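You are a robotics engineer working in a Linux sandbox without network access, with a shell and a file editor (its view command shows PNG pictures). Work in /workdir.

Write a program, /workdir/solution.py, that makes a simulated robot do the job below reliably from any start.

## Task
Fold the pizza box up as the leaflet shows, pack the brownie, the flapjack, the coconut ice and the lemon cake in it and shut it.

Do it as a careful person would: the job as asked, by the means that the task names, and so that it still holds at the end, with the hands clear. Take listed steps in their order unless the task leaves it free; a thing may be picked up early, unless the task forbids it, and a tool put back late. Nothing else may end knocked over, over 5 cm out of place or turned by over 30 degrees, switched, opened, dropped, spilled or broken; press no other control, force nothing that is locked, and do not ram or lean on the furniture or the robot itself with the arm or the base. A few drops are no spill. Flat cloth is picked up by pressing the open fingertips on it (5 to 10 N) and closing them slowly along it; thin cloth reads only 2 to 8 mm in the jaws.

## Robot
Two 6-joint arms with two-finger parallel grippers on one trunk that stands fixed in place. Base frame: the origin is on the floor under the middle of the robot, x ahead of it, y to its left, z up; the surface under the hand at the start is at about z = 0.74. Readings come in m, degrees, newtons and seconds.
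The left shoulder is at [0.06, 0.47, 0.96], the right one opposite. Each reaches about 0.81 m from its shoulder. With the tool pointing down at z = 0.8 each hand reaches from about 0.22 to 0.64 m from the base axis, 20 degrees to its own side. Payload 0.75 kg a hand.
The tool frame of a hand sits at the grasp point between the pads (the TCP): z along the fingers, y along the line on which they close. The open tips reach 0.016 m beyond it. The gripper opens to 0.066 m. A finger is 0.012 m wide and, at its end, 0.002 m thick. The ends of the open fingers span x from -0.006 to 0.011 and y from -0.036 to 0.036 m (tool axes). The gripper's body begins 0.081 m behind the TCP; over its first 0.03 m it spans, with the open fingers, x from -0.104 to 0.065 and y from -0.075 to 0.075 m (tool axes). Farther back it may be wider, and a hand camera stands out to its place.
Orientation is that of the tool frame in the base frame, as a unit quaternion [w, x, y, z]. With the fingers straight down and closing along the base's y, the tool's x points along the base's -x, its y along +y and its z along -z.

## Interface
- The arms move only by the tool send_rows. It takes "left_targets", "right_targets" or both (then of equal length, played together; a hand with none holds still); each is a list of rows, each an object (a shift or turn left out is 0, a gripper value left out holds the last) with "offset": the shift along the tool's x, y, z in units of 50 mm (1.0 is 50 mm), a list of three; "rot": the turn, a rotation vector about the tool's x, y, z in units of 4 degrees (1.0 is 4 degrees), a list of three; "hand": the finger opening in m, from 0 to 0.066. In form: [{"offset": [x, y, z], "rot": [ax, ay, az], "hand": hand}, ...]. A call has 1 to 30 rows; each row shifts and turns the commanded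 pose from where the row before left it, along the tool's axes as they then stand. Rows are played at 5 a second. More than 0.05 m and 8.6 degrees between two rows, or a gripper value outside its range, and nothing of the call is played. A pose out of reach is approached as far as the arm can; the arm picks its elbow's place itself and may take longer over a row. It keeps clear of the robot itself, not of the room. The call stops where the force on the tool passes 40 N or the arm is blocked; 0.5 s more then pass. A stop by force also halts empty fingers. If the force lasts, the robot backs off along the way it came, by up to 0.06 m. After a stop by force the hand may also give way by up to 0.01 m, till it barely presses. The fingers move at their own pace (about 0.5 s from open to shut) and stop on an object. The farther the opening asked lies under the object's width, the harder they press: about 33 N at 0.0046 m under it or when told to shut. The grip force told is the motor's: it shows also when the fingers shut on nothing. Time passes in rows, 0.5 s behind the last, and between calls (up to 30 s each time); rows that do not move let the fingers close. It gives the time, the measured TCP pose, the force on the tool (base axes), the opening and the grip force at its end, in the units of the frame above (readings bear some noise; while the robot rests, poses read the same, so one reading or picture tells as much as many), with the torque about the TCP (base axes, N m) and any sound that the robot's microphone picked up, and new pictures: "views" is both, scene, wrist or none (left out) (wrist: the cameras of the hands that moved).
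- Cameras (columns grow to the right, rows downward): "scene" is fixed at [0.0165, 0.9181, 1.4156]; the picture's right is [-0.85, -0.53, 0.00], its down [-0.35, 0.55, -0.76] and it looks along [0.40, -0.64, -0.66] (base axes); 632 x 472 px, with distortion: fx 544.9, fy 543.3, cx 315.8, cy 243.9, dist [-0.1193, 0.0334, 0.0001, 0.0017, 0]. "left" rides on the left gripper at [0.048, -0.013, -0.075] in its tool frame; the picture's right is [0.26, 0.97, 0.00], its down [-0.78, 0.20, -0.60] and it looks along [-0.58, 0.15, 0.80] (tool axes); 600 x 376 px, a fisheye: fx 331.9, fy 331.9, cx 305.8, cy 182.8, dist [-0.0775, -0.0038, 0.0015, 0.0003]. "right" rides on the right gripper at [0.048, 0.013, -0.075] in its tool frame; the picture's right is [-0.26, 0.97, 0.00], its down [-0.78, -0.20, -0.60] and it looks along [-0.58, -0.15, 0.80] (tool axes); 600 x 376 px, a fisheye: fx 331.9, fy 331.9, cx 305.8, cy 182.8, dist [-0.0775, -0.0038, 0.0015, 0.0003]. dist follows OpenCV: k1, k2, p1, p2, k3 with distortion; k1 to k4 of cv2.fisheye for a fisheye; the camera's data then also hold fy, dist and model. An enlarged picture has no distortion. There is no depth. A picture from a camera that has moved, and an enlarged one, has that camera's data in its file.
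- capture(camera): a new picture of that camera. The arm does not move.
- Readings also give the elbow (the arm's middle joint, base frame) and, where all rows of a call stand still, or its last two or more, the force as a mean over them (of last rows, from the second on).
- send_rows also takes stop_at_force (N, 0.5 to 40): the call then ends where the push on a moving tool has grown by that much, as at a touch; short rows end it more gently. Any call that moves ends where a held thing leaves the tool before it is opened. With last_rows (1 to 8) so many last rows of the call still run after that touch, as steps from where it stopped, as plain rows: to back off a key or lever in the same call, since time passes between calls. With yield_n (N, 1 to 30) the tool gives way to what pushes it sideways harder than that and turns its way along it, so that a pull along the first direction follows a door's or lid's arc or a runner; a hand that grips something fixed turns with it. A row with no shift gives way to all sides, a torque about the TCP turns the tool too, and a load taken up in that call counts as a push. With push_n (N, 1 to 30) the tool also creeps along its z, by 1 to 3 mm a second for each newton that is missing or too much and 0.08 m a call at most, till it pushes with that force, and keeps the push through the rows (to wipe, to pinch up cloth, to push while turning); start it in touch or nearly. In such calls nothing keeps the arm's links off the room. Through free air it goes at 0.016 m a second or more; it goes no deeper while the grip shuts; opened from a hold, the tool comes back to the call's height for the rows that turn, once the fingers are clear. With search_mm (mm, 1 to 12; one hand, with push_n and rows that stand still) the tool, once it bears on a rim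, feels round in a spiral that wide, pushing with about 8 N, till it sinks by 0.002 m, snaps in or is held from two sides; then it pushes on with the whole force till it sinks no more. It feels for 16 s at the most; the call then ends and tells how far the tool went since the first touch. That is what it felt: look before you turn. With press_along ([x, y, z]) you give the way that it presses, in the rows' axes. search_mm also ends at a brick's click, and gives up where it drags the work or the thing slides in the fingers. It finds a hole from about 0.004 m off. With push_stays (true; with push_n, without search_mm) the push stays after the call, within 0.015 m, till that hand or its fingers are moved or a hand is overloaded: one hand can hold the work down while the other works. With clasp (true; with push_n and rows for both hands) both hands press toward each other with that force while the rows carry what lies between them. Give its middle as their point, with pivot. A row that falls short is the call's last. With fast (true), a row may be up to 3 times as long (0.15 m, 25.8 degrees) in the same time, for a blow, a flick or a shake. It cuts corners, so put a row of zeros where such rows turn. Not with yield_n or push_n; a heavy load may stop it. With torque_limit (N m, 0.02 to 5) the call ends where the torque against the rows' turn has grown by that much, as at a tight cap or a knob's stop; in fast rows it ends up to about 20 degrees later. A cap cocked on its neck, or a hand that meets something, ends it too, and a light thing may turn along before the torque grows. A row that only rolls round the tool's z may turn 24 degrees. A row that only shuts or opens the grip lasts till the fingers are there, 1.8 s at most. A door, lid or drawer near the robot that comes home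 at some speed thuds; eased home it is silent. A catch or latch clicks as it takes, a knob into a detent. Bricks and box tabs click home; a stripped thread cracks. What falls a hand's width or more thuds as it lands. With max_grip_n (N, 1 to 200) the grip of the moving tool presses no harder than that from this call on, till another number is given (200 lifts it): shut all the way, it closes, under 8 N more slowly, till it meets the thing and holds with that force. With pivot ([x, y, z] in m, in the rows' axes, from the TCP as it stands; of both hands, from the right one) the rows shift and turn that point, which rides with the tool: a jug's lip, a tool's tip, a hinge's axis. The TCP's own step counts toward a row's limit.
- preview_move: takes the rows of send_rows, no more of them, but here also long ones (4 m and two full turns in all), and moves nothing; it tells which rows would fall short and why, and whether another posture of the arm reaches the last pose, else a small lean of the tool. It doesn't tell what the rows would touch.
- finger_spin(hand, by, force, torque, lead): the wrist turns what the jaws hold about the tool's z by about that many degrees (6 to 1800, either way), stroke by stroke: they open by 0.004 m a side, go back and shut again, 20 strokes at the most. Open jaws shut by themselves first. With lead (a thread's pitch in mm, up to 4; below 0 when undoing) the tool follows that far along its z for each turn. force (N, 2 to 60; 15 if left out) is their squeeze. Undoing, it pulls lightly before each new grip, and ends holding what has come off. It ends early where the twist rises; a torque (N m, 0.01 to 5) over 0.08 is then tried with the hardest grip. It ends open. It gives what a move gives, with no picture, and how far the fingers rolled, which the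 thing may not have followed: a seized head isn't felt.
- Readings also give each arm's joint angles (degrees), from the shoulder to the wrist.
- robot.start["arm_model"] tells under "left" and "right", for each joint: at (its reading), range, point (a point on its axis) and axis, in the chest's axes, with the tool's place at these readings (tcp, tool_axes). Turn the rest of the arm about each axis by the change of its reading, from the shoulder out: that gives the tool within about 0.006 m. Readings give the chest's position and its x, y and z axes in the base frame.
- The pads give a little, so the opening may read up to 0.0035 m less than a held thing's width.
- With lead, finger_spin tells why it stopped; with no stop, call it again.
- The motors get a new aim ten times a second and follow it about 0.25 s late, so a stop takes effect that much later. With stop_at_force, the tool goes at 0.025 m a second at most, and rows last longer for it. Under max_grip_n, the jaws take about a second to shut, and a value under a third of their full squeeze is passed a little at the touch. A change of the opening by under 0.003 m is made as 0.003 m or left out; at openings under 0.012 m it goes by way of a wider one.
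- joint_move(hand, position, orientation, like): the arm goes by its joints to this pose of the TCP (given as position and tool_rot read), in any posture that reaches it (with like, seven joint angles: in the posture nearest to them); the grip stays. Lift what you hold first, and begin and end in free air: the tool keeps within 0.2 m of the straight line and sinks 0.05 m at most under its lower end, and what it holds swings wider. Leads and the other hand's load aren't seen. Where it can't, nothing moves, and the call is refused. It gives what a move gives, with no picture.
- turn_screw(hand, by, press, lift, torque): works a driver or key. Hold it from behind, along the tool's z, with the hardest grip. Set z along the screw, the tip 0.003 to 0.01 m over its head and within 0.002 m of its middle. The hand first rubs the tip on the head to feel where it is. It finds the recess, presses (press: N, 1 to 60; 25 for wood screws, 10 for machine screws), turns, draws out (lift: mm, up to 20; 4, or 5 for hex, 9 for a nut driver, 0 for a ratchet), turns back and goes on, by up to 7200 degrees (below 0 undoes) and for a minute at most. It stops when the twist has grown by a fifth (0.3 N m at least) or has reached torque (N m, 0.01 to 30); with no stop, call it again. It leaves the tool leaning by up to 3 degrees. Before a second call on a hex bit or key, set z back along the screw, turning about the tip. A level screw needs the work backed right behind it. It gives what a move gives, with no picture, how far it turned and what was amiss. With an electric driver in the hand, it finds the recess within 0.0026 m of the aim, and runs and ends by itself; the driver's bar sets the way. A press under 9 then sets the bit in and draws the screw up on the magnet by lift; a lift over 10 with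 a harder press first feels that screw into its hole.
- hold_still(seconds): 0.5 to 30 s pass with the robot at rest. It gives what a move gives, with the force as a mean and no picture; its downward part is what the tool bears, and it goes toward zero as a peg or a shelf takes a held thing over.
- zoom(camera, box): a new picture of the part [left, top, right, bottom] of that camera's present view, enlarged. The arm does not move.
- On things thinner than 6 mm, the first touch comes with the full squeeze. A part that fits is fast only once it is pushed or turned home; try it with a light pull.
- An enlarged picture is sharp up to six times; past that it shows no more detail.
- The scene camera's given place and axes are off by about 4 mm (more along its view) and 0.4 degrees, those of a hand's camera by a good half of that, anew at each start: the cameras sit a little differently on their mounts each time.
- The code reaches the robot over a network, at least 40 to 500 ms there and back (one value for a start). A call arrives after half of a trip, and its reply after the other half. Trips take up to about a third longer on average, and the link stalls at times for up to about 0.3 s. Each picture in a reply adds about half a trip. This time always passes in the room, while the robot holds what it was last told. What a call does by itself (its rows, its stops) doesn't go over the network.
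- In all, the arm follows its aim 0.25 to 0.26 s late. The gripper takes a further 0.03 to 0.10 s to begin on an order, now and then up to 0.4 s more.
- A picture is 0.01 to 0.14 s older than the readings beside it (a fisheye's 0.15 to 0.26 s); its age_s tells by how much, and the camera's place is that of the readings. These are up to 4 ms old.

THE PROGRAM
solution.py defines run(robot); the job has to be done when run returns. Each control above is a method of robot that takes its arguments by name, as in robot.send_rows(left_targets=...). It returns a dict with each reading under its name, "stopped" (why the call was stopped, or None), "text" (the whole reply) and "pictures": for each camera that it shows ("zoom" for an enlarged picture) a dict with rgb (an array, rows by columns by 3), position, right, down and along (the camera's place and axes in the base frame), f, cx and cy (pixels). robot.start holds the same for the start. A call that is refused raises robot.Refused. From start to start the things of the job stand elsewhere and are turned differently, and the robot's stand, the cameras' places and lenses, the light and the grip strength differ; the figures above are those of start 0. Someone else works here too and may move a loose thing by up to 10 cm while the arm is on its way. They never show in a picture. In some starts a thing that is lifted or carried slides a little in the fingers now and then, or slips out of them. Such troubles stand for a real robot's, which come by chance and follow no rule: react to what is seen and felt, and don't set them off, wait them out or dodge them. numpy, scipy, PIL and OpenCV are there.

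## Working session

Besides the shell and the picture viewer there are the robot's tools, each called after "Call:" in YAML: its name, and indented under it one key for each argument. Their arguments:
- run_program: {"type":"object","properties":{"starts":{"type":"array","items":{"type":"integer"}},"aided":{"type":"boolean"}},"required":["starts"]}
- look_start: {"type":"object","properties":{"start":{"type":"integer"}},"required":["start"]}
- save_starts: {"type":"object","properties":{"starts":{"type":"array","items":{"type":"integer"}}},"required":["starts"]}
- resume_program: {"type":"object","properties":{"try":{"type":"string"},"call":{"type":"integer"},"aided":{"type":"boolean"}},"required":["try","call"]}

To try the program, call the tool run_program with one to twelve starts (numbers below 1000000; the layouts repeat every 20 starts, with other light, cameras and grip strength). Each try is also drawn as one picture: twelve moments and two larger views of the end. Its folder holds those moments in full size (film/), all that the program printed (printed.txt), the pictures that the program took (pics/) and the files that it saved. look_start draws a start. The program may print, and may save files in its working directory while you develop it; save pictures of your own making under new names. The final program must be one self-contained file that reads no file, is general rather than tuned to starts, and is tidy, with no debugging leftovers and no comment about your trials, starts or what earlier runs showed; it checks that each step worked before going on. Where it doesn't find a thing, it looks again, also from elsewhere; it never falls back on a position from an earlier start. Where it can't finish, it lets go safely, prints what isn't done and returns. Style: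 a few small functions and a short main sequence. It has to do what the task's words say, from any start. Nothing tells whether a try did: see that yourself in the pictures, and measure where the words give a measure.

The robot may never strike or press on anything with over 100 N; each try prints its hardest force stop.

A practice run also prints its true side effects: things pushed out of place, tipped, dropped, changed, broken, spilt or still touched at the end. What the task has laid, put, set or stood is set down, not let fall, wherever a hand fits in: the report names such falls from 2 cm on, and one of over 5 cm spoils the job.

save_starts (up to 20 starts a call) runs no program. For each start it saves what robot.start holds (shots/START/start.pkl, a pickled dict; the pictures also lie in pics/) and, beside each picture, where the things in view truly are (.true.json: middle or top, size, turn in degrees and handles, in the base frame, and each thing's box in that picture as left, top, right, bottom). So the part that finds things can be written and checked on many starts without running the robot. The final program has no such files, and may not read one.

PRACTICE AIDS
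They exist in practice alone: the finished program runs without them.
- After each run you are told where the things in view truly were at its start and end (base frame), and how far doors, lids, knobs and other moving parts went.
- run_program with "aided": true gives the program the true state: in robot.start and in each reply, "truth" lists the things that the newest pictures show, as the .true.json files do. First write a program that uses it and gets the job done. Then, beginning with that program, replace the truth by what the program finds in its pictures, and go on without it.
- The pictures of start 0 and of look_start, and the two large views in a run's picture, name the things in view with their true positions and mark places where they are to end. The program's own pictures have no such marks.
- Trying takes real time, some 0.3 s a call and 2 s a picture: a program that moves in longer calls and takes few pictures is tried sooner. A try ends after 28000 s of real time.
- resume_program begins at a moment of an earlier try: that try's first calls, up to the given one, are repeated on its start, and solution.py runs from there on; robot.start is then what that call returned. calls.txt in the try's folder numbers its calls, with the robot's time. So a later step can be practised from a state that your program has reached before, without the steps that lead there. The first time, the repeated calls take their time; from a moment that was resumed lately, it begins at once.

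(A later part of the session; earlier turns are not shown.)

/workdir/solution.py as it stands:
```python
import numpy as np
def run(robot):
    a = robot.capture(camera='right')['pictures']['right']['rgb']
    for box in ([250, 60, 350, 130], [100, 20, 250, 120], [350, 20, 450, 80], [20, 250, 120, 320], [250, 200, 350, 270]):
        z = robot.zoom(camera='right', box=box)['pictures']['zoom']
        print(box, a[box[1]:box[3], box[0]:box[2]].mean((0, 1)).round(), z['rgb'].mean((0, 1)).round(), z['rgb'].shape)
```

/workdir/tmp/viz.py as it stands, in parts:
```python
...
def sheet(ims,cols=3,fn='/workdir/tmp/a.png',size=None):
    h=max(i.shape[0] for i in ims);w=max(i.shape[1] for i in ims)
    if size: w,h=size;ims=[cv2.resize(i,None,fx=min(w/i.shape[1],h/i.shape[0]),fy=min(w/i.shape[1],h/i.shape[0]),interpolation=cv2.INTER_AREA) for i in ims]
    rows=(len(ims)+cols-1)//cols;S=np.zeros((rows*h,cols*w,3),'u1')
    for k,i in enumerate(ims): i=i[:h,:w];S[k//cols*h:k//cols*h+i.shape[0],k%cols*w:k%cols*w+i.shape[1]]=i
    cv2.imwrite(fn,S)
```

Call:
run_program:
  starts: [319]

```text
start 319: the program ran to its end; ended at 1 s after 6 calls; force stops 0; side effects: none; picture: runs/086_start319/film.png
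truly, at the start (base frame, m): pizza box middle [0.308, 0.185, 0.741], turned 0.0 degrees; brownie middle [0.427, -0.08, 0.759], turned 60.0 degrees; pizza box inside top [0.308, 0.187, 0.743], turned 0.0 degrees; flapjack middle [0.385, -0.155, 0.759], turned 62.0 degrees; coconut ice middle [0.514, -0.129, 0.759], turned 64.0 degrees; lemon cake middle [0.472, -0.204, 0.759], turned 61.0 degrees; square cake slab middle [0.45, -0.142, 0.744], turned 61.0 degrees; pizza box front wall middle [0.308, 0.068, 0.741], turned to -0.0 degrees (shut 90.0, open 0.0); pizza box wall top middle [0.308, 0.039, 0.741], turned to -0.0 degrees (shut 90.0, open 0.0); pizza box right side middle [0.42, 0.185, 0.741], turned to 0.0 degrees (shut 90.0, open 0.0); pizza box right front ear middle [0.42, 0.068, 0.741], turned to -0.0 degrees (shut 90.0, open 0.0); pizza box inner wall middle [0.308, 0.01, 0.741], turned to 0.0 degrees (shut 90.0, open 0.0); pizza box left side middle [0.196, 0.185, 0.741], turned to 0.0 degrees (shut 90.0, open 0.0); pizza box left front ear middle [0.196, 0.067, 0.741], turned to -0.0 degrees (shut 90.0, open 0.0); pizza box back wall middle [0.308, 0.302, 0.741], turned to -0.0 degrees (shut 90.0, open 0.0); pizza box right back ear middle [0.42, 0.302, 0.741], turned to 0.0 degrees (shut 90.0, open 0.0)
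truly, at the end (base frame, m): pizza box middle [0.308, 0.185, 0.741], turned 0.0 degrees; brownie middle [0.427, -0.08, 0.759], turned 60.0 degrees; pizza box inside top [0.308, 0.187, 0.743], turned 0.0 degrees; flapjack middle [0.385, -0.155, 0.759], turned 62.0 degrees; coconut ice middle [0.514, -0.129, 0.759], turned 64.0 degrees; lemon cake middle [0.472, -0.204, 0.759], turned 61.0 degrees; square cake slab middle [0.45, -0.142, 0.744], turned 61.0 degrees; pizza box front wall middle [0.308, 0.068, 0.741], turned to -0.0 degrees (shut 90.0, open 0.0); pizza box wall top middle [0.308, 0.039, 0.741], turned to -0.0 degrees (shut 90.0, open 0.0); pizza box right side middle [0.42, 0.185, 0.741], turned to 0.0 degrees (shut 90.0, open 0.0); pizza box right front ear middle [0.42, 0.068, 0.741], turned to -0.0 degrees (shut 90.0, open 0.0); pizza box inner wall middle [0.308, 0.01, 0.741], turned to 0.0 degrees (shut 90.0, open 0.0); pizza box left side middle [0.196, 0.185, 0.741], turned to 0.0 degrees (shut 90.0, open 0.0); pizza box left front ear middle [0.196, 0.067, 0.741], turned to -0.0 degrees (shut 90.0, open 0.0); pizza box back wall middle [0.308, 0.302, 0.741], turned to -0.0 degrees (shut 90.0, open 0.0); pizza box right back ear middle [0.42, 0.302, 0.741], turned to 0.0 degrees (shut 90.0, open 0.0)
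truly, parts that move: pizza box front wall turns from 90 (shut) to 0 (open) degrees: -0 at the start, -0 to -0 on the way, -0 at the end; pizza box wall top turns from 90 (shut) to 0 (open) degrees: -0 at the start, -0 to -0 on the way, -0 at the end; pizza box right side turns from 90 (shut) to 0 (open) degrees: 0 at the start, 0 to 0 on the way, 0 at the end; pizza box right front ear turns from 90 (shut) to 0 (open) degrees: -0 at the start, -0 to -0 on the way, -0 at the end; pizza box inner wall turns from 90 (shut) to 0 (open) degrees: 0 at the start, 0 to 0 on the way, 0 at the end; pizza box left side turns from 90 (shut) to 0 (open) degrees: 0 at the start, 0 to 0 on the way, 0 at the end; pizza box left front ear turns from 90 (shut) to 0 (open) degrees: -0 at the start, -0 to -0 on the way, -0 at the end; pizza box back wall turns from 90 (shut) to 0 (open) degrees: -0 at the start, -0 to -0 on the way, -0 at the end
[250, 60, 350, 130] [191. 204. 209.] [164. 172. 169.] (600, 600, 3)
[100, 20, 250, 120] [150. 172. 183.] [129. 147. 150.] (600, 600, 3)
[350, 20, 450, 80] [221. 201. 171.] [170. 161. 148.] (600, 600, 3)
[20, 250, 120, 320] [81. 86. 75.] [76. 77. 67.] (600, 600, 3)
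[250, 200, 350, 270] [127. 157. 176.] [108. 132. 149.] (600, 600, 3)
```

```bash
cd /workdir/tmp; cp /tmp/solution_085.py ../solution.py; ls ../runs/086_start319/pics; cat ../runs/086_start319/pics/002_*.json; python3 - <<'E'
from viz import *
fs=sorted(glob.glob('/workdir/runs/086_start319/pics/00[1-6]*.png'))
sheet([cv2.imread(f) for f in fs],3,size=(450,400))
E
```

```text
000_left.json
000_left.png
000_right.json
000_right.png
000_scene.json
000_scene.png
001_right.json
001_right.png
002_zoom.json
002_zoom.png
003_zoom.json
003_zoom.png
004_zoom.json
004_zoom.png
005_zoom.json
005_zoom.png
006_zoom.json
006_zoom.png
{"position": [0.3055, -0.2128, 1.0803], "right": [0.2618, 0.9649, -0.0161], "down": [0.7832, -0.2027, 0.5877], "along": [0.5639, -0.1665, -0.8089], "f": 1857.5, "cx": 335.1, "cy": 818.5, "age_s": 0.205}
```

View /workdir/tmp/a.png

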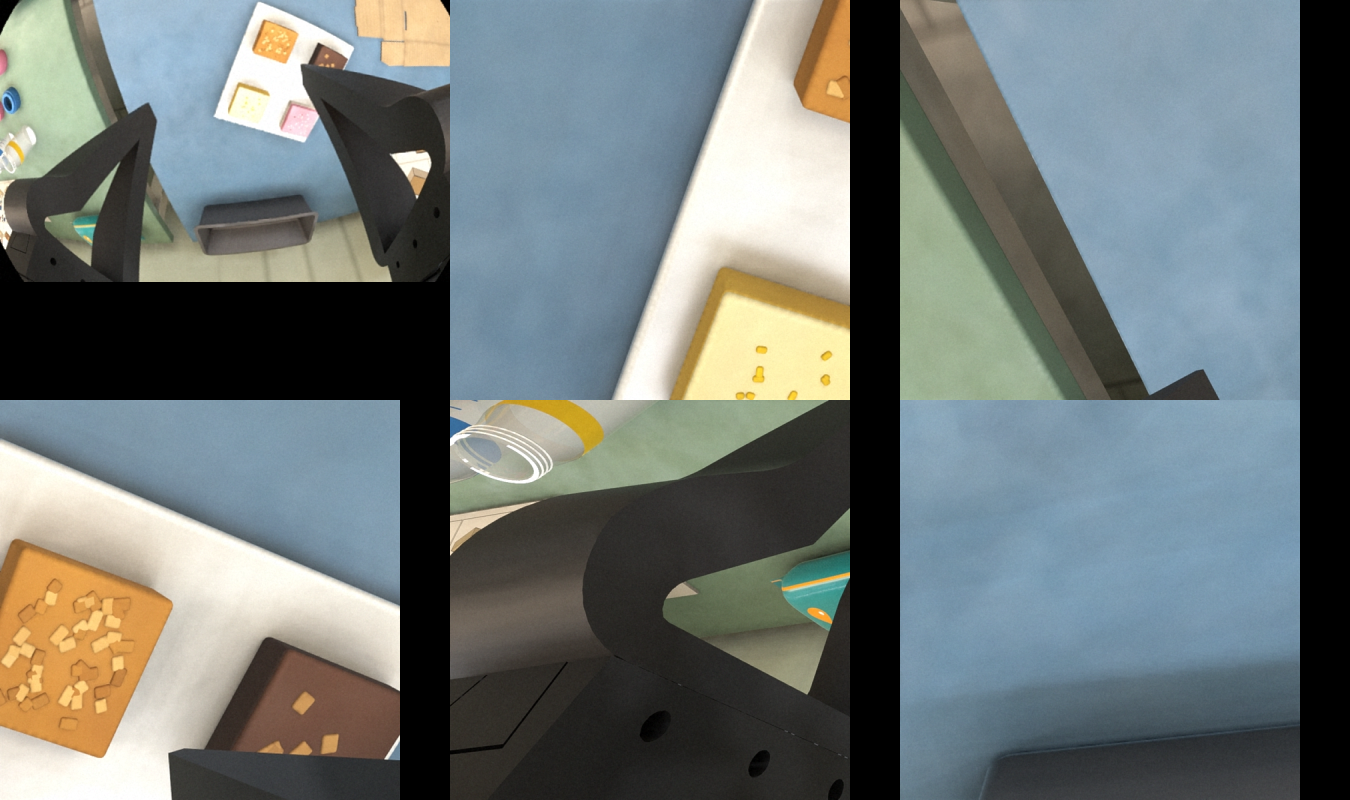

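```bash
cd /workdir; cat > solution.py <<'E'
import numpy as np
from scipy import ndimage
def run(robot):
    c = robot.capture(camera='right')['pictures']['right']
    for box in ([180, 0, 420, 240], [350, 0, 480, 130]):
        z = robot.zoom(camera='right', box=box)['pictures']['zoom']
        v, u = np.mgrid[0:600:6, 0:600:6]
        x, y = (u - z['cx']) / z['f'], (v - z['cy']) / z['f']
        r = np.hypot(x, y) + 1e-9; t = np.arctan(r); s = t * np.polyval([*c['dist'][3::-1], 1], t * t) / r
        px, py = x * s * c['f'] + c['cx'], y * s * c['fy'] + c['cy']
        a = np.stack([ndimage.map_coordinates(c['rgb'][..., k].astype(float), [py, px], order=1) for k in range(3)], -1)
        b = z['rgb'][::6, ::6].astype(float)
        ok = (a.max(2) < 245) & (a.min(2) > 60)
        print(box, [int(e) for e in (px.min(), px.max(), py.min(), py.max())], np.median(b[ok] / a[ok], 0).round(2), b.mean().round(), (b.max(2) > 251).mean().round(2), (a.max(2) > 251).mean().round(2), [k for k in z])
E
```

```text
(no output)
```

Call:
run_program:
  starts: [319,242,114]

```text
start 319: the program ran to its end; ended at 0 s after 3 calls; force stops 0; side effects: none; picture: runs/087_start319/film.png
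truly, at the start (base frame, m): pizza box middle [0.308, 0.185, 0.741], turned 0.0 degrees; brownie middle [0.427, -0.08, 0.759], turned 60.0 degrees; pizza box inside top [0.308, 0.187, 0.743], turned 0.0 degrees; flapjack middle [0.385, -0.155, 0.759], turned 62.0 degrees; coconut ice middle [0.514, -0.129, 0.759], turned 64.0 degrees; lemon cake middle [0.472, -0.204, 0.759], turned 61.0 degrees; square cake slab middle [0.45, -0.142, 0.744], turned 61.0 degrees; pizza box front wall middle [0.308, 0.068, 0.741], turned to -0.0 degrees (shut 90.0, open 0.0); pizza box wall top middle [0.308, 0.039, 0.741], turned to -0.0 degrees (shut 90.0, open 0.0); pizza box right side middle [0.42, 0.185, 0.741], turned to 0.0 degrees (shut 90.0, open 0.0); pizza box right front ear middle [0.42, 0.068, 0.741], turned to -0.0 degrees (shut 90.0, open 0.0); pizza box inner wall middle [0.308, 0.01, 0.741], turned to 0.0 degrees (shut 90.0, open 0.0); pizza box left side middle [0.196, 0.185, 0.741], turned to 0.0 degrees (shut 90.0, open 0.0); pizza box left front ear middle [0.196, 0.067, 0.741], turned to -0.0 degrees (shut 90.0, open 0.0); pizza box back wall middle [0.308, 0.302, 0.741], turned to -0.0 degrees (shut 90.0, open 0.0); pizza box right back ear middle [0.42, 0.302, 0.741], turned to 0.0 degrees (shut 90.0, open 0.0)
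truly, at the end (base frame, m): pizza box middle [0.308, 0.185, 0.741], turned 0.0 degrees; brownie middle [0.427, -0.08, 0.759], turned 60.0 degrees; pizza box inside top [0.308, 0.187, 0.743], turned 0.0 degrees; flapjack middle [0.385, -0.155, 0.759], turned 62.0 degrees; coconut ice middle [0.514, -0.129, 0.759], turned 64.0 degrees; lemon cake middle [0.472, -0.204, 0.759], turned 61.0 degrees; square cake slab middle [0.45, -0.142, 0.744], turned 61.0 degrees; pizza box front wall middle [0.308, 0.068, 0.741], turned to -0.0 degrees (shut 90.0, open 0.0); pizza box wall top middle [0.308, 0.039, 0.741], turned to -0.0 degrees (shut 90.0, open 0.0); pizza box right side middle [0.42, 0.185, 0.741], turned to 0.0 degrees (shut 90.0, open 0.0); pizza box right front ear middle [0.42, 0.068, 0.741], turned to -0.0 degrees (shut 90.0, open 0.0); pizza box inner wall middle [0.308, 0.01, 0.741], turned to 0.0 degrees (shut 90.0, open 0.0); pizza box left side middle [0.196, 0.185, 0.741], turned to 0.0 degrees (shut 90.0, open 0.0); pizza box left front ear middle [0.196, 0.067, 0.741], turned to -0.0 degrees (shut 90.0, open 0.0); pizza box back wall middle [0.308, 0.302, 0.741], turned to -0.0 degrees (shut 90.0, open 0.0); pizza box right back ear middle [0.42, 0.302, 0.741], turned to 0.0 degrees (shut 90.0, open 0.0)
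truly, parts that move: pizza box front wall turns from 90 (shut) to 0 (open) degrees: -0 at the start, -0 to -0 on the way, -0 at the end; pizza box wall top turns from 90 (shut) to 0 (open) degrees: -0 at the start, -0 to -0 on the way, -0 at the end; pizza box right side turns from 90 (shut) to 0 (open) degrees: 0 at the start, 0 to 0 on the way, 0 at the end; pizza box right front ear turns from 90 (shut) to 0 (open) degrees: -0 at the start, -0 to -0 on the way, -0 at the end; pizza box inner wall turns from 90 (shut) to 0 (open) degrees: 0 at the start, 0 to 0 on the way, 0 at the end; pizza box left side turns from 90 (shut) to 0 (open) degrees: 0 at the start, 0 to 0 on the way, 0 at the end; pizza box left front ear turns from 90 (shut) to 0 (open) degrees: -0 at the start, -0 to -0 on the way, -0 at the end; pizza box back wall turns from 90 (shut) to 0 (open) degrees: -0 at the start, -0 to -0 on the way, -0 at the end
[180, 0, 420, 240] [161, 434, -13, 244] [0.82 0.83 0.83] 153.0 0.11 0.18 ['position', 'right', 'down', 'along', 'f', 'cx', 'cy', 'age_s', 'rgb']
[350, 0, 480, 130] [341, 503, -22, 136] [0.82 0.83 0.83] 147.0 0.1 0.24 ['position', 'right', 'down', 'along', 'f', 'cx', 'cy', 'age_s', 'rgb']

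start 242: the program ran to its end; ended at 2 s after 3 calls; force stops 0; side effects: none; picture: runs/087_start242/film.png
truly, at the start (base frame, m): pizza box middle [0.401, 0.159, 0.742], turned -8.0 degrees; brownie middle [0.351, -0.092, 0.759], turned 58.0 degrees; pizza box inside top [0.401, 0.161, 0.743], turned -8.0 degrees; flapjack middle [0.306, -0.165, 0.759], turned 60.0 degrees; coconut ice middle [0.436, -0.144, 0.759], turned 62.0 degrees; lemon cake middle [0.391, -0.218, 0.759], turned 59.0 degrees; pizza box left side middle [0.29, 0.174, 0.742], turned to -0.0 degrees (shut 90.0, open 0.0); pizza box left front ear middle [0.274, 0.058, 0.742], turned to 0.0 degrees (shut 90.0, open 0.0); pizza box front wall middle [0.386, 0.043, 0.742], turned to -0.0 degrees (shut 90.0, open 0.0); pizza box wall top middle [0.382, 0.014, 0.742], turned to -0.0 degrees (shut 90.0, open 0.0); square cake slab middle [0.371, -0.155, 0.744], turned 58.0 degrees; pizza box inner wall middle [0.378, -0.014, 0.742], turned to 0.0 degrees (shut 90.0, open 0.0); pizza box left back ear middle [0.306, 0.29, 0.742], turned to 0.0 degrees (shut 90.0, open 0.0); pizza box back wall middle [0.417, 0.276, 0.742], turned to 0.0 degrees (shut 90.0, open 0.0); pizza box right side middle [0.512, 0.144, 0.742], turned to 0.0 degrees (shut 90.0, open 0.0); pizza box right front ear middle [0.497, 0.028, 0.742], turned to 0.0 degrees (shut 90.0, open 0.0)
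truly, at the end (base frame, m): pizza box middle [0.401, 0.159, 0.742], turned -8.0 degrees; brownie middle [0.351, -0.092, 0.759], turned 58.0 degrees; pizza box inside top [0.401, 0.161, 0.743], turned -8.0 degrees; flapjack middle [0.306, -0.165, 0.759], turned 60.0 degrees; coconut ice middle [0.436, -0.144, 0.759], turned 62.0 degrees; lemon cake middle [0.391, -0.218, 0.759], turned 59.0 degrees; pizza box left side middle [0.29, 0.174, 0.742], turned to -0.0 degrees (shut 90.0, open 0.0); pizza box left front ear middle [0.274, 0.058, 0.742], turned to 0.0 degrees (shut 90.0, open 0.0); pizza box front wall middle [0.386, 0.043, 0.742], turned to -0.0 degrees (shut 90.0, open 0.0); pizza box wall top middle [0.382, 0.014, 0.742], turned to -0.0 degrees (shut 90.0, open 0.0); square cake slab middle [0.371, -0.155, 0.744], turned 58.0 degrees; pizza box inner wall middle [0.378, -0.014, 0.742], turned to 0.0 degrees (shut 90.0, open 0.0); pizza box left back ear middle [0.306, 0.29, 0.742], turned to 0.0 degrees (shut 90.0, open 0.0); pizza box back wall middle [0.417, 0.276, 0.742], turned to 0.0 degrees (shut 90.0, open 0.0); pizza box right side middle [0.512, 0.144, 0.742], turned to 0.0 degrees (shut 90.0, open 0.0); pizza box right front ear middle [0.497, 0.028, 0.742], turned to 0.0 degrees (shut 90.0, open 0.0)
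truly, parts that move: pizza box left side turns from 90 (shut) to 0 (open) degrees: -0 at the start, -0 to -0 on the way, -0 at the end; pizza box left front ear turns from 90 (shut) to 0 (open) degrees: 0 at the start, 0 to 0 on the way, 0 at the end; pizza box front wall turns from 90 (shut) to 0 (open) degrees: -0 at the start, -0 to -0 on the way, -0 at the end; pizza box wall top turns from 90 (shut) to 0 (open) degrees: -0 at the start, -0 to -0 on the way, -0 at the end; pizza box inner wall turns from 90 (shut) to 0 (open) degrees: 0 at the start, 0 to 0 on the way, 0 at the end; pizza box left back ear turns from 90 (shut) to 0 (open) degrees: 0 at the start, 0 to 0 on the way, 0 at the end; pizza box back wall turns from 90 (shut) to 0 (open) degrees: 0 at the start, 0 to 0 on the way, 0 at the end; pizza box right side turns from 90 (shut) to 0 (open) degrees: 0 at the start, 0 to 0 on the way, 0 at the end
[180, 0, 420, 240] [161, 434, -13, 244] [0.82 0.83 0.84] 142.0 0.09 0.21 ['position', 'right', 'down', 'along', 'f', 'cx', 'cy', 'age_s', 'rgb']
[350, 0, 480, 130] [341, 503, -22, 136] [0.78 0.78 0.77] 131.0 0.0 0.28 ['position', 'right', 'down', 'along', 'f', 'cx', 'cy', 'age_s', 'rgb']

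start 114: the program ran to its end; ended at 1 s after 3 calls; force stops 0; side effects: none; picture: runs/087_start114/film.png
truly, at the start (base frame, m): pizza box middle [0.38, 0.279, 0.741], turned 8.0 degrees; brownie middle [0.574, -0.059, 0.759], turned -20.0 degrees; pizza box inside top [0.38, 0.281, 0.743], turned 8.0 degrees; flapjack middle [0.493, -0.029, 0.759], turned -19.0 degrees; coconut ice middle [0.54, -0.153, 0.759], turned -16.0 degrees; lemon cake middle [0.459, -0.123, 0.759], turned -20.0 degrees; pizza box front wall middle [0.397, 0.163, 0.741], turned to -0.0 degrees (shut 90.0, open 0.0); pizza box wall top middle [0.401, 0.135, 0.741], turned to -0.0 degrees (shut 90.0, open 0.0); pizza box inner wall middle [0.405, 0.106, 0.741], turned to 0.0 degrees (shut 90.0, open 0.0); pizza box left front ear middle [0.286, 0.147, 0.741], turned to -0.0 degrees (shut 90.0, open 0.0); pizza box left side middle [0.269, 0.263, 0.741], turned to 0.0 degrees (shut 90.0, open 0.0); pizza box right front ear middle [0.508, 0.179, 0.741], turned to -0.0 degrees (shut 90.0, open 0.0); feeding bottle middle [0.49, -0.72, 0.793], turned -110.0 degrees; feeding bottle middle [0.49, -0.63, 0.793], turned -90.0 degrees; pizza box right side middle [0.491, 0.295, 0.741], turned to 0.0 degrees (shut 90.0, open 0.0); feeding bottle middle [0.49, -0.81, 0.793], turned -70.0 degrees
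truly, at the end (base frame, m): pizza box middle [0.38, 0.279, 0.741], turned 8.0 degrees; brownie middle [0.574, -0.059, 0.759], turned -20.0 degrees; pizza box inside top [0.38, 0.281, 0.743], turned 8.0 degrees; flapjack middle [0.493, -0.029, 0.759], turned -19.0 degrees; coconut ice middle [0.54, -0.153, 0.759], turned -16.0 degrees; lemon cake middle [0.459, -0.123, 0.759], turned -20.0 degrees; pizza box front wall middle [0.397, 0.163, 0.741], turned to -0.0 degrees (shut 90.0, open 0.0); pizza box wall top middle [0.401, 0.135, 0.741], turned to -0.0 degrees (shut 90.0, open 0.0); pizza box inner wall middle [0.405, 0.106, 0.741], turned to 0.0 degrees (shut 90.0, open 0.0); pizza box left front ear middle [0.286, 0.147, 0.741], turned to -0.0 degrees (shut 90.0, open 0.0); pizza box left side middle [0.269, 0.263, 0.741], turned to 0.0 degrees (shut 90.0, open 0.0); pizza box right front ear middle [0.508, 0.179, 0.741], turned to -0.0 degrees (shut 90.0, open 0.0); feeding bottle middle [0.49, -0.72, 0.793], turned -110.0 degrees; feeding bottle middle [0.49, -0.63, 0.793], turned -90.0 degrees; pizza box right side middle [0.491, 0.295, 0.741], turned to 0.0 degrees (shut 90.0, open 0.0); feeding bottle middle [0.49, -0.81, 0.793], turned -70.0 degrees
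truly, parts that move: pizza box front wall turns from 90 (shut) to 0 (open) degrees: -0 at the start, -0 to -0 on the way, -0 at the end; pizza box wall top turns from 90 (shut) to 0 (open) degrees: -0 at the start, -0 to -0 on the way, -0 at the end; pizza box inner wall turns from 90 (shut) to 0 (open) degrees: 0 at the start, 0 to 0 on the way, 0 at the end; pizza box left front ear turns from 90 (shut) to 0 (open) degrees: -0 at the start, -0 to -0 on the way, -0 at the end; pizza box left side turns from 90 (shut) to 0 (open) degrees: 0 at the start, 0 to 0 on the way, 0 at the end; pizza box right front ear turns from 90 (shut) to 0 (open) degrees: -0 at the start, -0 to -0 on the way, -0 at the end; pizza box right side turns from 90 (shut) to 0 (open) degrees: 0 at the start, 0 to 0 on the way, 0 at the end
[180, 0, 420, 240] [161, 434, -13, 244] [0.94 0.95 0.94] 144.0 0.05 0.05 ['position', 'right', 'down', 'along', 'f', 'cx', 'cy', 'age_s', 'rgb']
[350, 0, 480, 130] [341, 503, -22, 136] [0.95 0.95 0.95] 151.0 0.0 0.01 ['position', 'right', 'down', 'along', 'f', 'cx', 'cy', 'age_s', 'rgb']
```

```bash
cd /workdir; cp /tmp/dev_v14/cake.py dev/cake.py; grep -n -A8 "def look" dev/arm.py; sed -n 120,200p dev/dbg.py; cat dev/main.py; cat dev/e1.py
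```

```text
297:    def look(self):
298-        self.play([(self.aim, None, self.load)])
299-        return View(self.robot.capture(camera=self.name)['pictures'][self.name], self)
300-
301-
@wrap(None, 'take')
def _(old, bench, hand, lean, name):
    r = old(bench, hand, lean, name); SHOWN['takes'] = SHOWN.get('takes', 0) + 1
    if (START, SHOWN['takes']) in DROPS: SHOWN['drop'] = DROPS[START, SHOWN['takes']]
    return r
@wrap(Hand, 'travel')
def _(old, self, p, R, *a, **k):
    if 'drop' not in SHOWN: return old(self, p, R, *a, **k)
    t, (p0, R0) = SHOWN.pop('drop'), self.goal()
    old(self, vec(*(p0 + t * (p - p0))[:2], p[2]), rot(rotvec(R @ R0.T), t) @ R0, *a, **k)
    log('  TROUBLE injected drop', t); self.grip(60, 200); self.grip(36, 4)
    old(self, p, R, *a, **k)
ADJ, BENCH, DATA = [], [], []
def snap(robot, cam='scene'): robot.capture(camera=cam)
def save(name, bench):
    """Checkpoint for resume_program."""
    state = dict(hands=[{k: v for k, v in vars(h).items() if k not in ('robot', 'reply', 'other')} for h in (bench.left, bench.right)], known=KNOWN, last=LAST, calls=CALLS[0],
                 box=vars(bench.box), table=vars(bench.table), cakes=bench.cakes)
    pickle.dump(state, open(f'ck_{name}.pkl', 'wb')); log('CKPT', name, CALLS[0], f't{CLOCK[0]:.0f}')
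def made(cls, d):
    o = cls.__new__(cls); vars(o).update(d); return o
def load(robot, file):
    s = pickle.load(open(file, 'rb'))
    left, right = (made(Hand, {'table_end': np.interp(250, YS, s['table']['far']), **d, 'robot': robot, 'reply': robot.start}) for d in s['hands'])
    left.other, right.other = right, left
    KNOWN.update(s['known']); LAST.update(s['last']); CALLS[0] = s['calls']
    return made(Bench, dict(robot=robot, left=left, right=right, box=made(Box, {'finished': {}, **s['box']}), table=made(Table, s['table']), cakes=s['cakes'], filled=[]))
def run(robot):
    robot, names = Counted(robot), [f.__name__ for f in STEPS]
    truth(robot.start)
    if robot.start['t'] > 0:
        tag = open('/workdir/dev/resume.txt').read().split()
        bench, names = load(robot, glob.glob(f'/workdir/runs/{tag[0]}_start{START}/ck_{tag[1]}.pkl')[0]), tag[2:] or names[names.index(tag[1]) + 1:]
    else:
        bench, names = Bench(robot), names[:names.index(UPTO) + 1]
    BENCH.append(bench)
    while names:
        name = names.pop(0)
        try:
            log('---', name)
            globals()[name](bench)
            save(name, bench)
        except Exception as e:
            log('TROUBLE', repr(e), '' if isinstance(e, Trouble) else traceback.format_exc())
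            bench.withdraw()
            names = ['fold_lid'] * ('fold_lid' in names and name != 'survey')
    bench.withdraw()
# ------------------------------------------------------------------ the job
def fold_ears(bench):
    for name in EARS:
        fold_ear(bench, name, *(163, 20) if 'back' in name else (142, 3))


def fold_front(bench):
    """Crease the inner wall, then the front wall, so that both can be taken hold of."""
    crease(bench, 'inner', 80, 170, 10)
    crease(bench, 'front', 44, 94, 15)


def fold_lid(bench):
    """Turn the lid's wings and its flap in."""
    for wing in ('far wing', 'near wing'):
        crease(bench, wing, 81, 171, 5)
        bench.box.finish({wing: 93})
    crease(bench, 'flap', 50, 110)


def pack(bench):
    """The cakes nearest to the left arm go to the back, where the right arm may not reach."""
    slots = dict(zip(sorted(COLOURS, key=lambda name: norm(bench.cakes[name][:3] - shoulder(1))), SLOTS))
    make_room(bench, slots)
    for name in COLOURS:
        pack_cake(bench, name, slots[name])


STEPS = (survey, fold_sides, fold_ears, fold_front, lock_front, fold_lid, raise_lid, pack, shut_lid)


def run(robot):
    bench = Bench(robot)
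    for i, step in enumerate(STEPS):
        try:
            step(bench)
        except Exception as trouble:
            print(f'Giving up: {trouble}. Not done:', ', '.join(rest.__name__.replace('_', ' ') for rest in STEPS[i:]))
            break
    bench.withdraw()
UPTO = 'shut_lid'; FAIL_TUCK = (); DROPS = {}; SKIP_PRESS = {}
```

```bash
cd /workdir; cat dev/arm.py
```

```text
"""Fold the pizza box, pack the four cakes and shut it.

Lengths are in mm and angles in degrees. The world frame is the base frame with z = 0 on the table.
The box frame has its origin in the middle of the box's floor, v toward the lid and u across.
"""
import re
from contextlib import suppress
from itertools import cycle

import cv2
import numpy as np
from scipy import ndimage
from scipy.optimize import least_squares
from scipy.spatial.transform import Rotation

X, Y, Z = np.eye(3)
TABLE = 740.0
DOWN = np.diag([-1.0, 1.0, -1.0])
OPEN = 66.0


class Trouble(Exception):
    """A step that cannot be done."""


class Stopped(Trouble):
    """A move that was cut short."""


def rot(axis, degrees=1.0):
    return Rotation.from_rotvec(np.multiply.outer(degrees, axis), degrees=True).as_matrix()


def rotvec(R):
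    return Rotation.from_matrix(R).as_rotvec(degrees=True)


def sin(degrees):
    return np.sin(np.radians(degrees))


def cos(degrees):
    return np.cos(np.radians(degrees))


def atan(y, x):
    return np.degrees(np.arctan2(y, x))


def norm(v):
    return np.linalg.norm(v, axis=-1)


def vec(*values):
    return np.array(values, float)


# ------------------------------------------------------------------ arms
UPPER, FORE, WRIST, REACH = np.hypot(60, 300), 300.0, 199.7, 600.0
TIP = vec(2.5, 0, 16)
FLANGE = np.array([[0, 0, 1], [0, 1, 0], [-1, 0, 0.0]])
LIMITS = np.array([[-175, 175], [-102, 68], [24, 176], [-172, 172], [8, 124], [-172, 172.0]])
NEUTRAL = vec(0, 0, 90, 0, 60, 0)
STIFFNESS = vec(68, 280, 215, 74, 130, 22)
SAG = vec(0, 2.3, 2.0, 5, 4, 0)


def tool(yaw, lean=0, toward=0):
    """Fingers down, turned by `yaw`, with the wrist leaning toward the compass direction `toward`."""
    return rot(vec(-sin(toward), cos(toward), 0), lean) @ rot(Z, yaw) @ DOWN


def shoulder(side):
    return vec(60, 470 * side, 960 - TABLE)


def kinematics(side, q):
    """The point between the fingertips, the tool's axes, and each joint's axis and place."""
    p, R, joints = shoulder(side), np.eye(3), []
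    links = (0 * X, vec(60, 0, 300), 0 * X, FORE * X, 0 * X, WRIST * X + FLANGE @ TIP)
    for axis, angle, link in zip((-side * Z, Y, Y, -side * X, Y, -side * X), q - vec(0, 0, 90, 0, 0, 0), links):
        joints.append((R @ axis, p))
        R = R @ rot(axis, angle)
        p = p + R @ link
    return p, R @ FLANGE, np.array(joints)


def wrist(side, p, R):
    """The wrist's place, from the shoulder."""
    return p - R @ (TIP + WRIST * Z) - shoulder(side)


def posture(side, p, R, near=NEUTRAL):
    """The joint angles that put the fingertips at p with axes R, with the wrist's rolls nearest to `near`."""
    w = wrist(side, p, R)
    d = np.clip(norm(w), 10, UPPER + FORE - 1e-3)
    heading, rise = atan(w[..., 1], w[..., 0]), atan(w[..., 2], norm(w[..., :2]))
    a = np.degrees(np.arccos((UPPER ** 2 + d ** 2 - FORE ** 2) / (2 * UPPER * d)))
    b = np.degrees(np.arccos((FORE ** 2 + d ** 2 - UPPER ** 2) / (2 * FORE * d)))
    M = (rot(Y, rise - b) @ rot(Z, -heading) @ R @ FLANGE.T).T
    q = np.stack([-side * heading, 90 - rise - a - atan(60, 300), a + b + atan(60, 300), -side * atan(M[0, 1], -M[0, 2]),
                  atan(np.hypot(M[0, 1], M[0, 2]), M[0, 0]), -side * atan(M[1, 0], M[2, 0])], -1)
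    return near + (q - near + 180) % 360 - 180


def slack(q):
    """Degrees left to the nearest joint limit or to a straight wrist."""
    return np.minimum(q - LIMITS[:, 0], LIMITS[:, 1] - q).min(-1)


def above(side, p, R, height):
    """The point over p at `height` or more, drawn toward the shoulder as far as the arm's reach requires."""
    p = vec(*p[:2], max(height, p[2]))
    x, y, z = wrist(side, p, R)
    return p - vec(x, y, 0) * max(0, 1 - np.sqrt(REACH ** 2 - z ** 2) / np.hypot(x, y))


def hull(gap):
    """The outermost points of a hand, from its fingertips' middle in tool axes."""
    half = [(x * (6 + 0.34 * z), gap / 2 + 2 + 0.38 * z, -z) for z in (25, 48, 66) for x in (1, -1)]
    half += [(16, 75, -88), (-20, 75, -88), (16, 75, -114), (-20, 75, -114),
             (63, 28, -86), (63, 28, -110), (-110, 22, -105), (-114, 22, -150), (0, 35, -216)]
    return np.array(half + [(x, -y, z) for x, y, z in half])


def push(force, lever=0 * X):
    """The load of a force (N) that the hand is to exert at `lever` from the fingertips' middle."""
    return np.r_[force, np.cross(lever, force) / 1000]


FREE = push(0 * X)


class Hand:
    """One arm, commanded in true poses: joint offsets, sag, friction and softness are allowed for.

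    A waypoint is (fingertips' middle, tool axes, opening, load), with the load as `push` gives it."""

    def __init__(self, robot, name):
        self.robot, self.name, self.side = robot, name, 1 if name == 'left' else -1
        self.offsets, self.mount_error, self.gains = np.zeros(6), np.zeros(6), np.ones(3)
        self.opening, self.parked, self.height, self.other, self.table_end = OPEN, False, 110, None, 1000
        self.read(robot.start)
        picture, (p, R, _) = robot.start['pictures'][name], kinematics(self.side, self.q)
        axes = np.transpose([picture['right'], picture['down'], picture['along']])
        self.mount = (R.T @ (1000 * np.array(picture['position']) - TABLE * Z - p),
                      R.T @ Rotation.from_matrix(axes).as_matrix())
        self.sync()

    def read(self, reply):
        get = lambda key: np.array(reply[f'{self.name}_{key}'])
        R = Rotation.from_quat(get('tool_rot'), scalar_first=True).as_matrix()
        self.q = posture(self.side, 1000 * get('position') - TABLE * Z + R @ TIP, R, np.delete(get('joint angles'), 2))
        self.reply, self.force, self.moment = reply, get('ft_force'), get('moment')
        self.gap, self.squeeze = 1000 * get('opening'), get('gripper_force')

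    def sync(self):
        """Command the pose that the arm is in, so that the rows have a known pose to count from."""
        self.aim, self.target, self.load, self.lead, self.trim = self.q, self.q, FREE, np.zeros(6), np.zeros(6)
        self.sent = self.q + self.give(self.q, FREE)[0]
        p, R, _ = kinematics(self.side, self.sent)
        try:
            self.read(self.robot.joint_move(
                hand=self.name, position=list((p - R @ TIP + TABLE * Z) / 1000), like=list(np.insert(self.sent, 2, 0)),
                orientation=list(Rotation.from_matrix(R).as_quat(scalar_first=True))))
            self.synced = True
        except self.robot.Refused:
            self.sent, self.synced = self.q, False

    def give(self, q, load):
        """How far each joint must be commanded past q to bear the arm and the load, and the play of its friction."""
        p, R, joints = kinematics(self.side, q)
        tip, mass = (np.cross(joints[:, 0], point - joints[:, 1]) / 1000 for point in (p, p - 116 * R[:, 2]))
        bend = np.degrees(np.c_[tip, joints[:, 0]] @ load / STIFFNESS)
        return SAG * mass[:, 2] + bend, vec(0.23, 1.58 * abs(mass[1, 2]), 0.45, 0.17, 0.13, 0.3)

    def pose(self):
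        return kinematics(self.side, self.q + self.offsets)[:2]

    def goal(self):
        return kinematics(self.side, self.aim + self.offsets)[:2]

    def camera(self, q, offsets, mount_error):
        p, R, _ = kinematics(self.side, q + offsets)
        return p + R @ (self.mount[0] + mount_error[:3]), R @ rot(mount_error[3:]) @ self.mount[1]

    def rows(self, q, opening, load):
        """One row to the joint angles q, or two where one would be too long."""
        give, play = self.give(q, load)
        self.lead = np.clip(self.lead + 7 * (q + self.trim - self.target), -play, play)
        self.target = q + self.trim
        p0, R0, _ = kinematics(self.side, self.sent)
        self.aim, self.load, self.sent = q, load, q + give + self.trim + self.lead
        p1, R1, _ = kinematics(self.side, self.sent)
        shift, turn = R0.T @ (p1 - R1 @ TIP - p0 + R0 @ TIP), rotvec(R0.T @ R1)
        n = int(max(norm(shift) / 49, norm(turn) / 8.5)) + 1
        grip = {} if opening is None else {'hand': float(np.clip(opening, 0, OPEN)) / 1000}
        self.opening = self.opening if opening is None else opening
        return [{'offset': list(shift @ rot(turn, i / n) / 50 / n), 'rot': list(turn / 4 / n), **grip} for i in range(n)]

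    def steps(self, waypoints, step):
        """Joint angles, opening and load for each row along straight lines through the waypoints."""
        q, p0, R0, g0, f0 = self.aim + self.offsets, *self.goal(), self.opening, self.load
        for p, R, g, f in waypoints:
            r, t = rotvec(R @ R0.T), 0
            dt = full = 1 / np.ceil(max(norm(p - p0) / step, norm(r) / 7.6, norm(f - f0) / 3.5, 0.1))
            while t < 1 - 1e-6:
                s = min(1, t + dt)
                then = posture(self.side, p0 + s * (p - p0), rot(r, s) @ R0, q)
                if slack(then - self.offsets) < min(0, slack(q - self.offsets) - 0.5):
                    raise Stopped(f'the {self.name} arm cannot reach far enough')
                if abs(then - q).max() > 16:
                    dt /= 2
                    continue
                q, t, dt = then, s, min(full, 2 * dt)
                yield q - self.offsets, None if g is None else g0 + s * (g - g0), f0 + s * (f - f0)
            p0, R0, g0, f0 = p, R, g0 if g is None else g, f

    def play(self, steps, **options):
        """Play the steps, going on after a slip in the fingers; tells whether there was none."""
        steps, self.parked = list(steps), False
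        rows = [(i, row) for i, step in enumerate(steps) for row in self.rows(*step)]
        for first in range(0, len(rows), 30):
            owners, targets = zip(*rows[first:first + 30])
            reply = self.robot.send_rows(**{self.name + '_targets': list(targets)}, **options)
            self.read(reply)
            if reply['stopped'] or 'out of reach' in reply['text']:
                self.sync()
                if f'{self.other.name} hand' in (reply['stopped'] or ''):
                    self.other.read(reply)
                    self.other.sync()
                slip = re.search(r'(?:row (\d+).*)?held thing left', reply['stopped'] or '')
                if not slip:
                    raise Stopped(f'the {self.name} arm was held up')
                self.play(steps[owners[int(slip[1] or 0) - 1]:], **options)
                return False
        if norm(self.load[:3]) > 12 and norm(self.force) < 4:
            self.sync()
            raise Stopped(f'the {self.name} hand presses on nothing')
        return True

    def move(self, *waypoints, step=35, **options):
        return self.play(self.steps(waypoints, step), **options)

    def go(self, p, R=None, opening=None, load=FREE, **options):
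        return self.move((p, self.goal()[1] if R is None else R, opening, load), **options)

    def grip(self, opening, newtons):
        return self.play([(self.aim, opening, self.load)], max_grip_n=newtons)

    def travel(self, p, R, opening=None, height=None):
        """Go up, swing across above the work by the joints, and go down to p."""
        (here, attitude), height = self.goal(), height or self.height
        rises = [(above(self.side, here, attitude, z), attitude, None, FREE) for z in (min(110, height), height) if here[2] < z - 5]
        steps = list(self.steps(rises, 40))
        start = (steps[-1][0] if steps else self.aim) + self.offsets
        end = posture(self.side, above(self.side, p, R, height), R)
        if slack(end - self.offsets) < 0:
            raise Stopped(f'the {self.name} arm cannot reach far enough')
        way = [kinematics(self.side, q) for q in np.linspace(start, end, 11)]
        pace = max(max(norm(a[0] - b[0]) / 42, norm(rotvec(a[1].T @ b[1])) / 7.8) for a, b in zip(way, way[1:]))
        for q in np.linspace(start, end, int(max(10 * pace, abs(end - start).max() / 16)) + 2)[1:]:
            point, axes, _ = kinematics(self.side, q)
            steps.append((posture(self.side, above(self.side, point, axes, height), axes, q) - self.offsets, opening, FREE))
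        self.trim = np.zeros(6)
        self.play(steps)
        if not self.synced or norm(self.pose()[0] - self.goal()[0]) > 12:
            self.sync()
            self.play(steps[-1:])
        if p[2] < height:
            self.go(p, R)

    def park(self):
        if not self.parked:
            self.travel(vec(280, 410 * self.side, 240 + 30 * self.side), tool(0), OPEN, max(140, self.height, self.goal()[0][2]))
            self.parked = True

    def retreat(self):
        """Ease the grip, and draw back and up out of whatever the hand was doing."""
        p, R = self.pose()
        if p[2] < 110:
            with suppress(Stopped):
                self.go(p, R)
                self.grip(min(OPEN, self.gap + 28), 200)
            with suppress(Stopped):
                self.move(*[(above(self.side, p - 15 * R[:, 2], R, z), R, None, FREE) for z in (0, 125)])

    def settle(self, tolerance=2):
        """Correct what is left between the hand and its goal."""
        for _ in range(3):
            (p, _), (goal, R) = self.pose(), self.goal()
            if norm(goal - p) < tolerance:
                return
            self.trim = self.trim + posture(self.side, goal + 0.7 * (goal - p), R, self.aim) - self.offsets - self.aim
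            self.play([(self.aim, None, self.load)])

    def look(self):
        self.play([(self.aim, None, self.load)])
        return View(self.robot.capture(camera=self.name)['pictures'][self.name], self)
```

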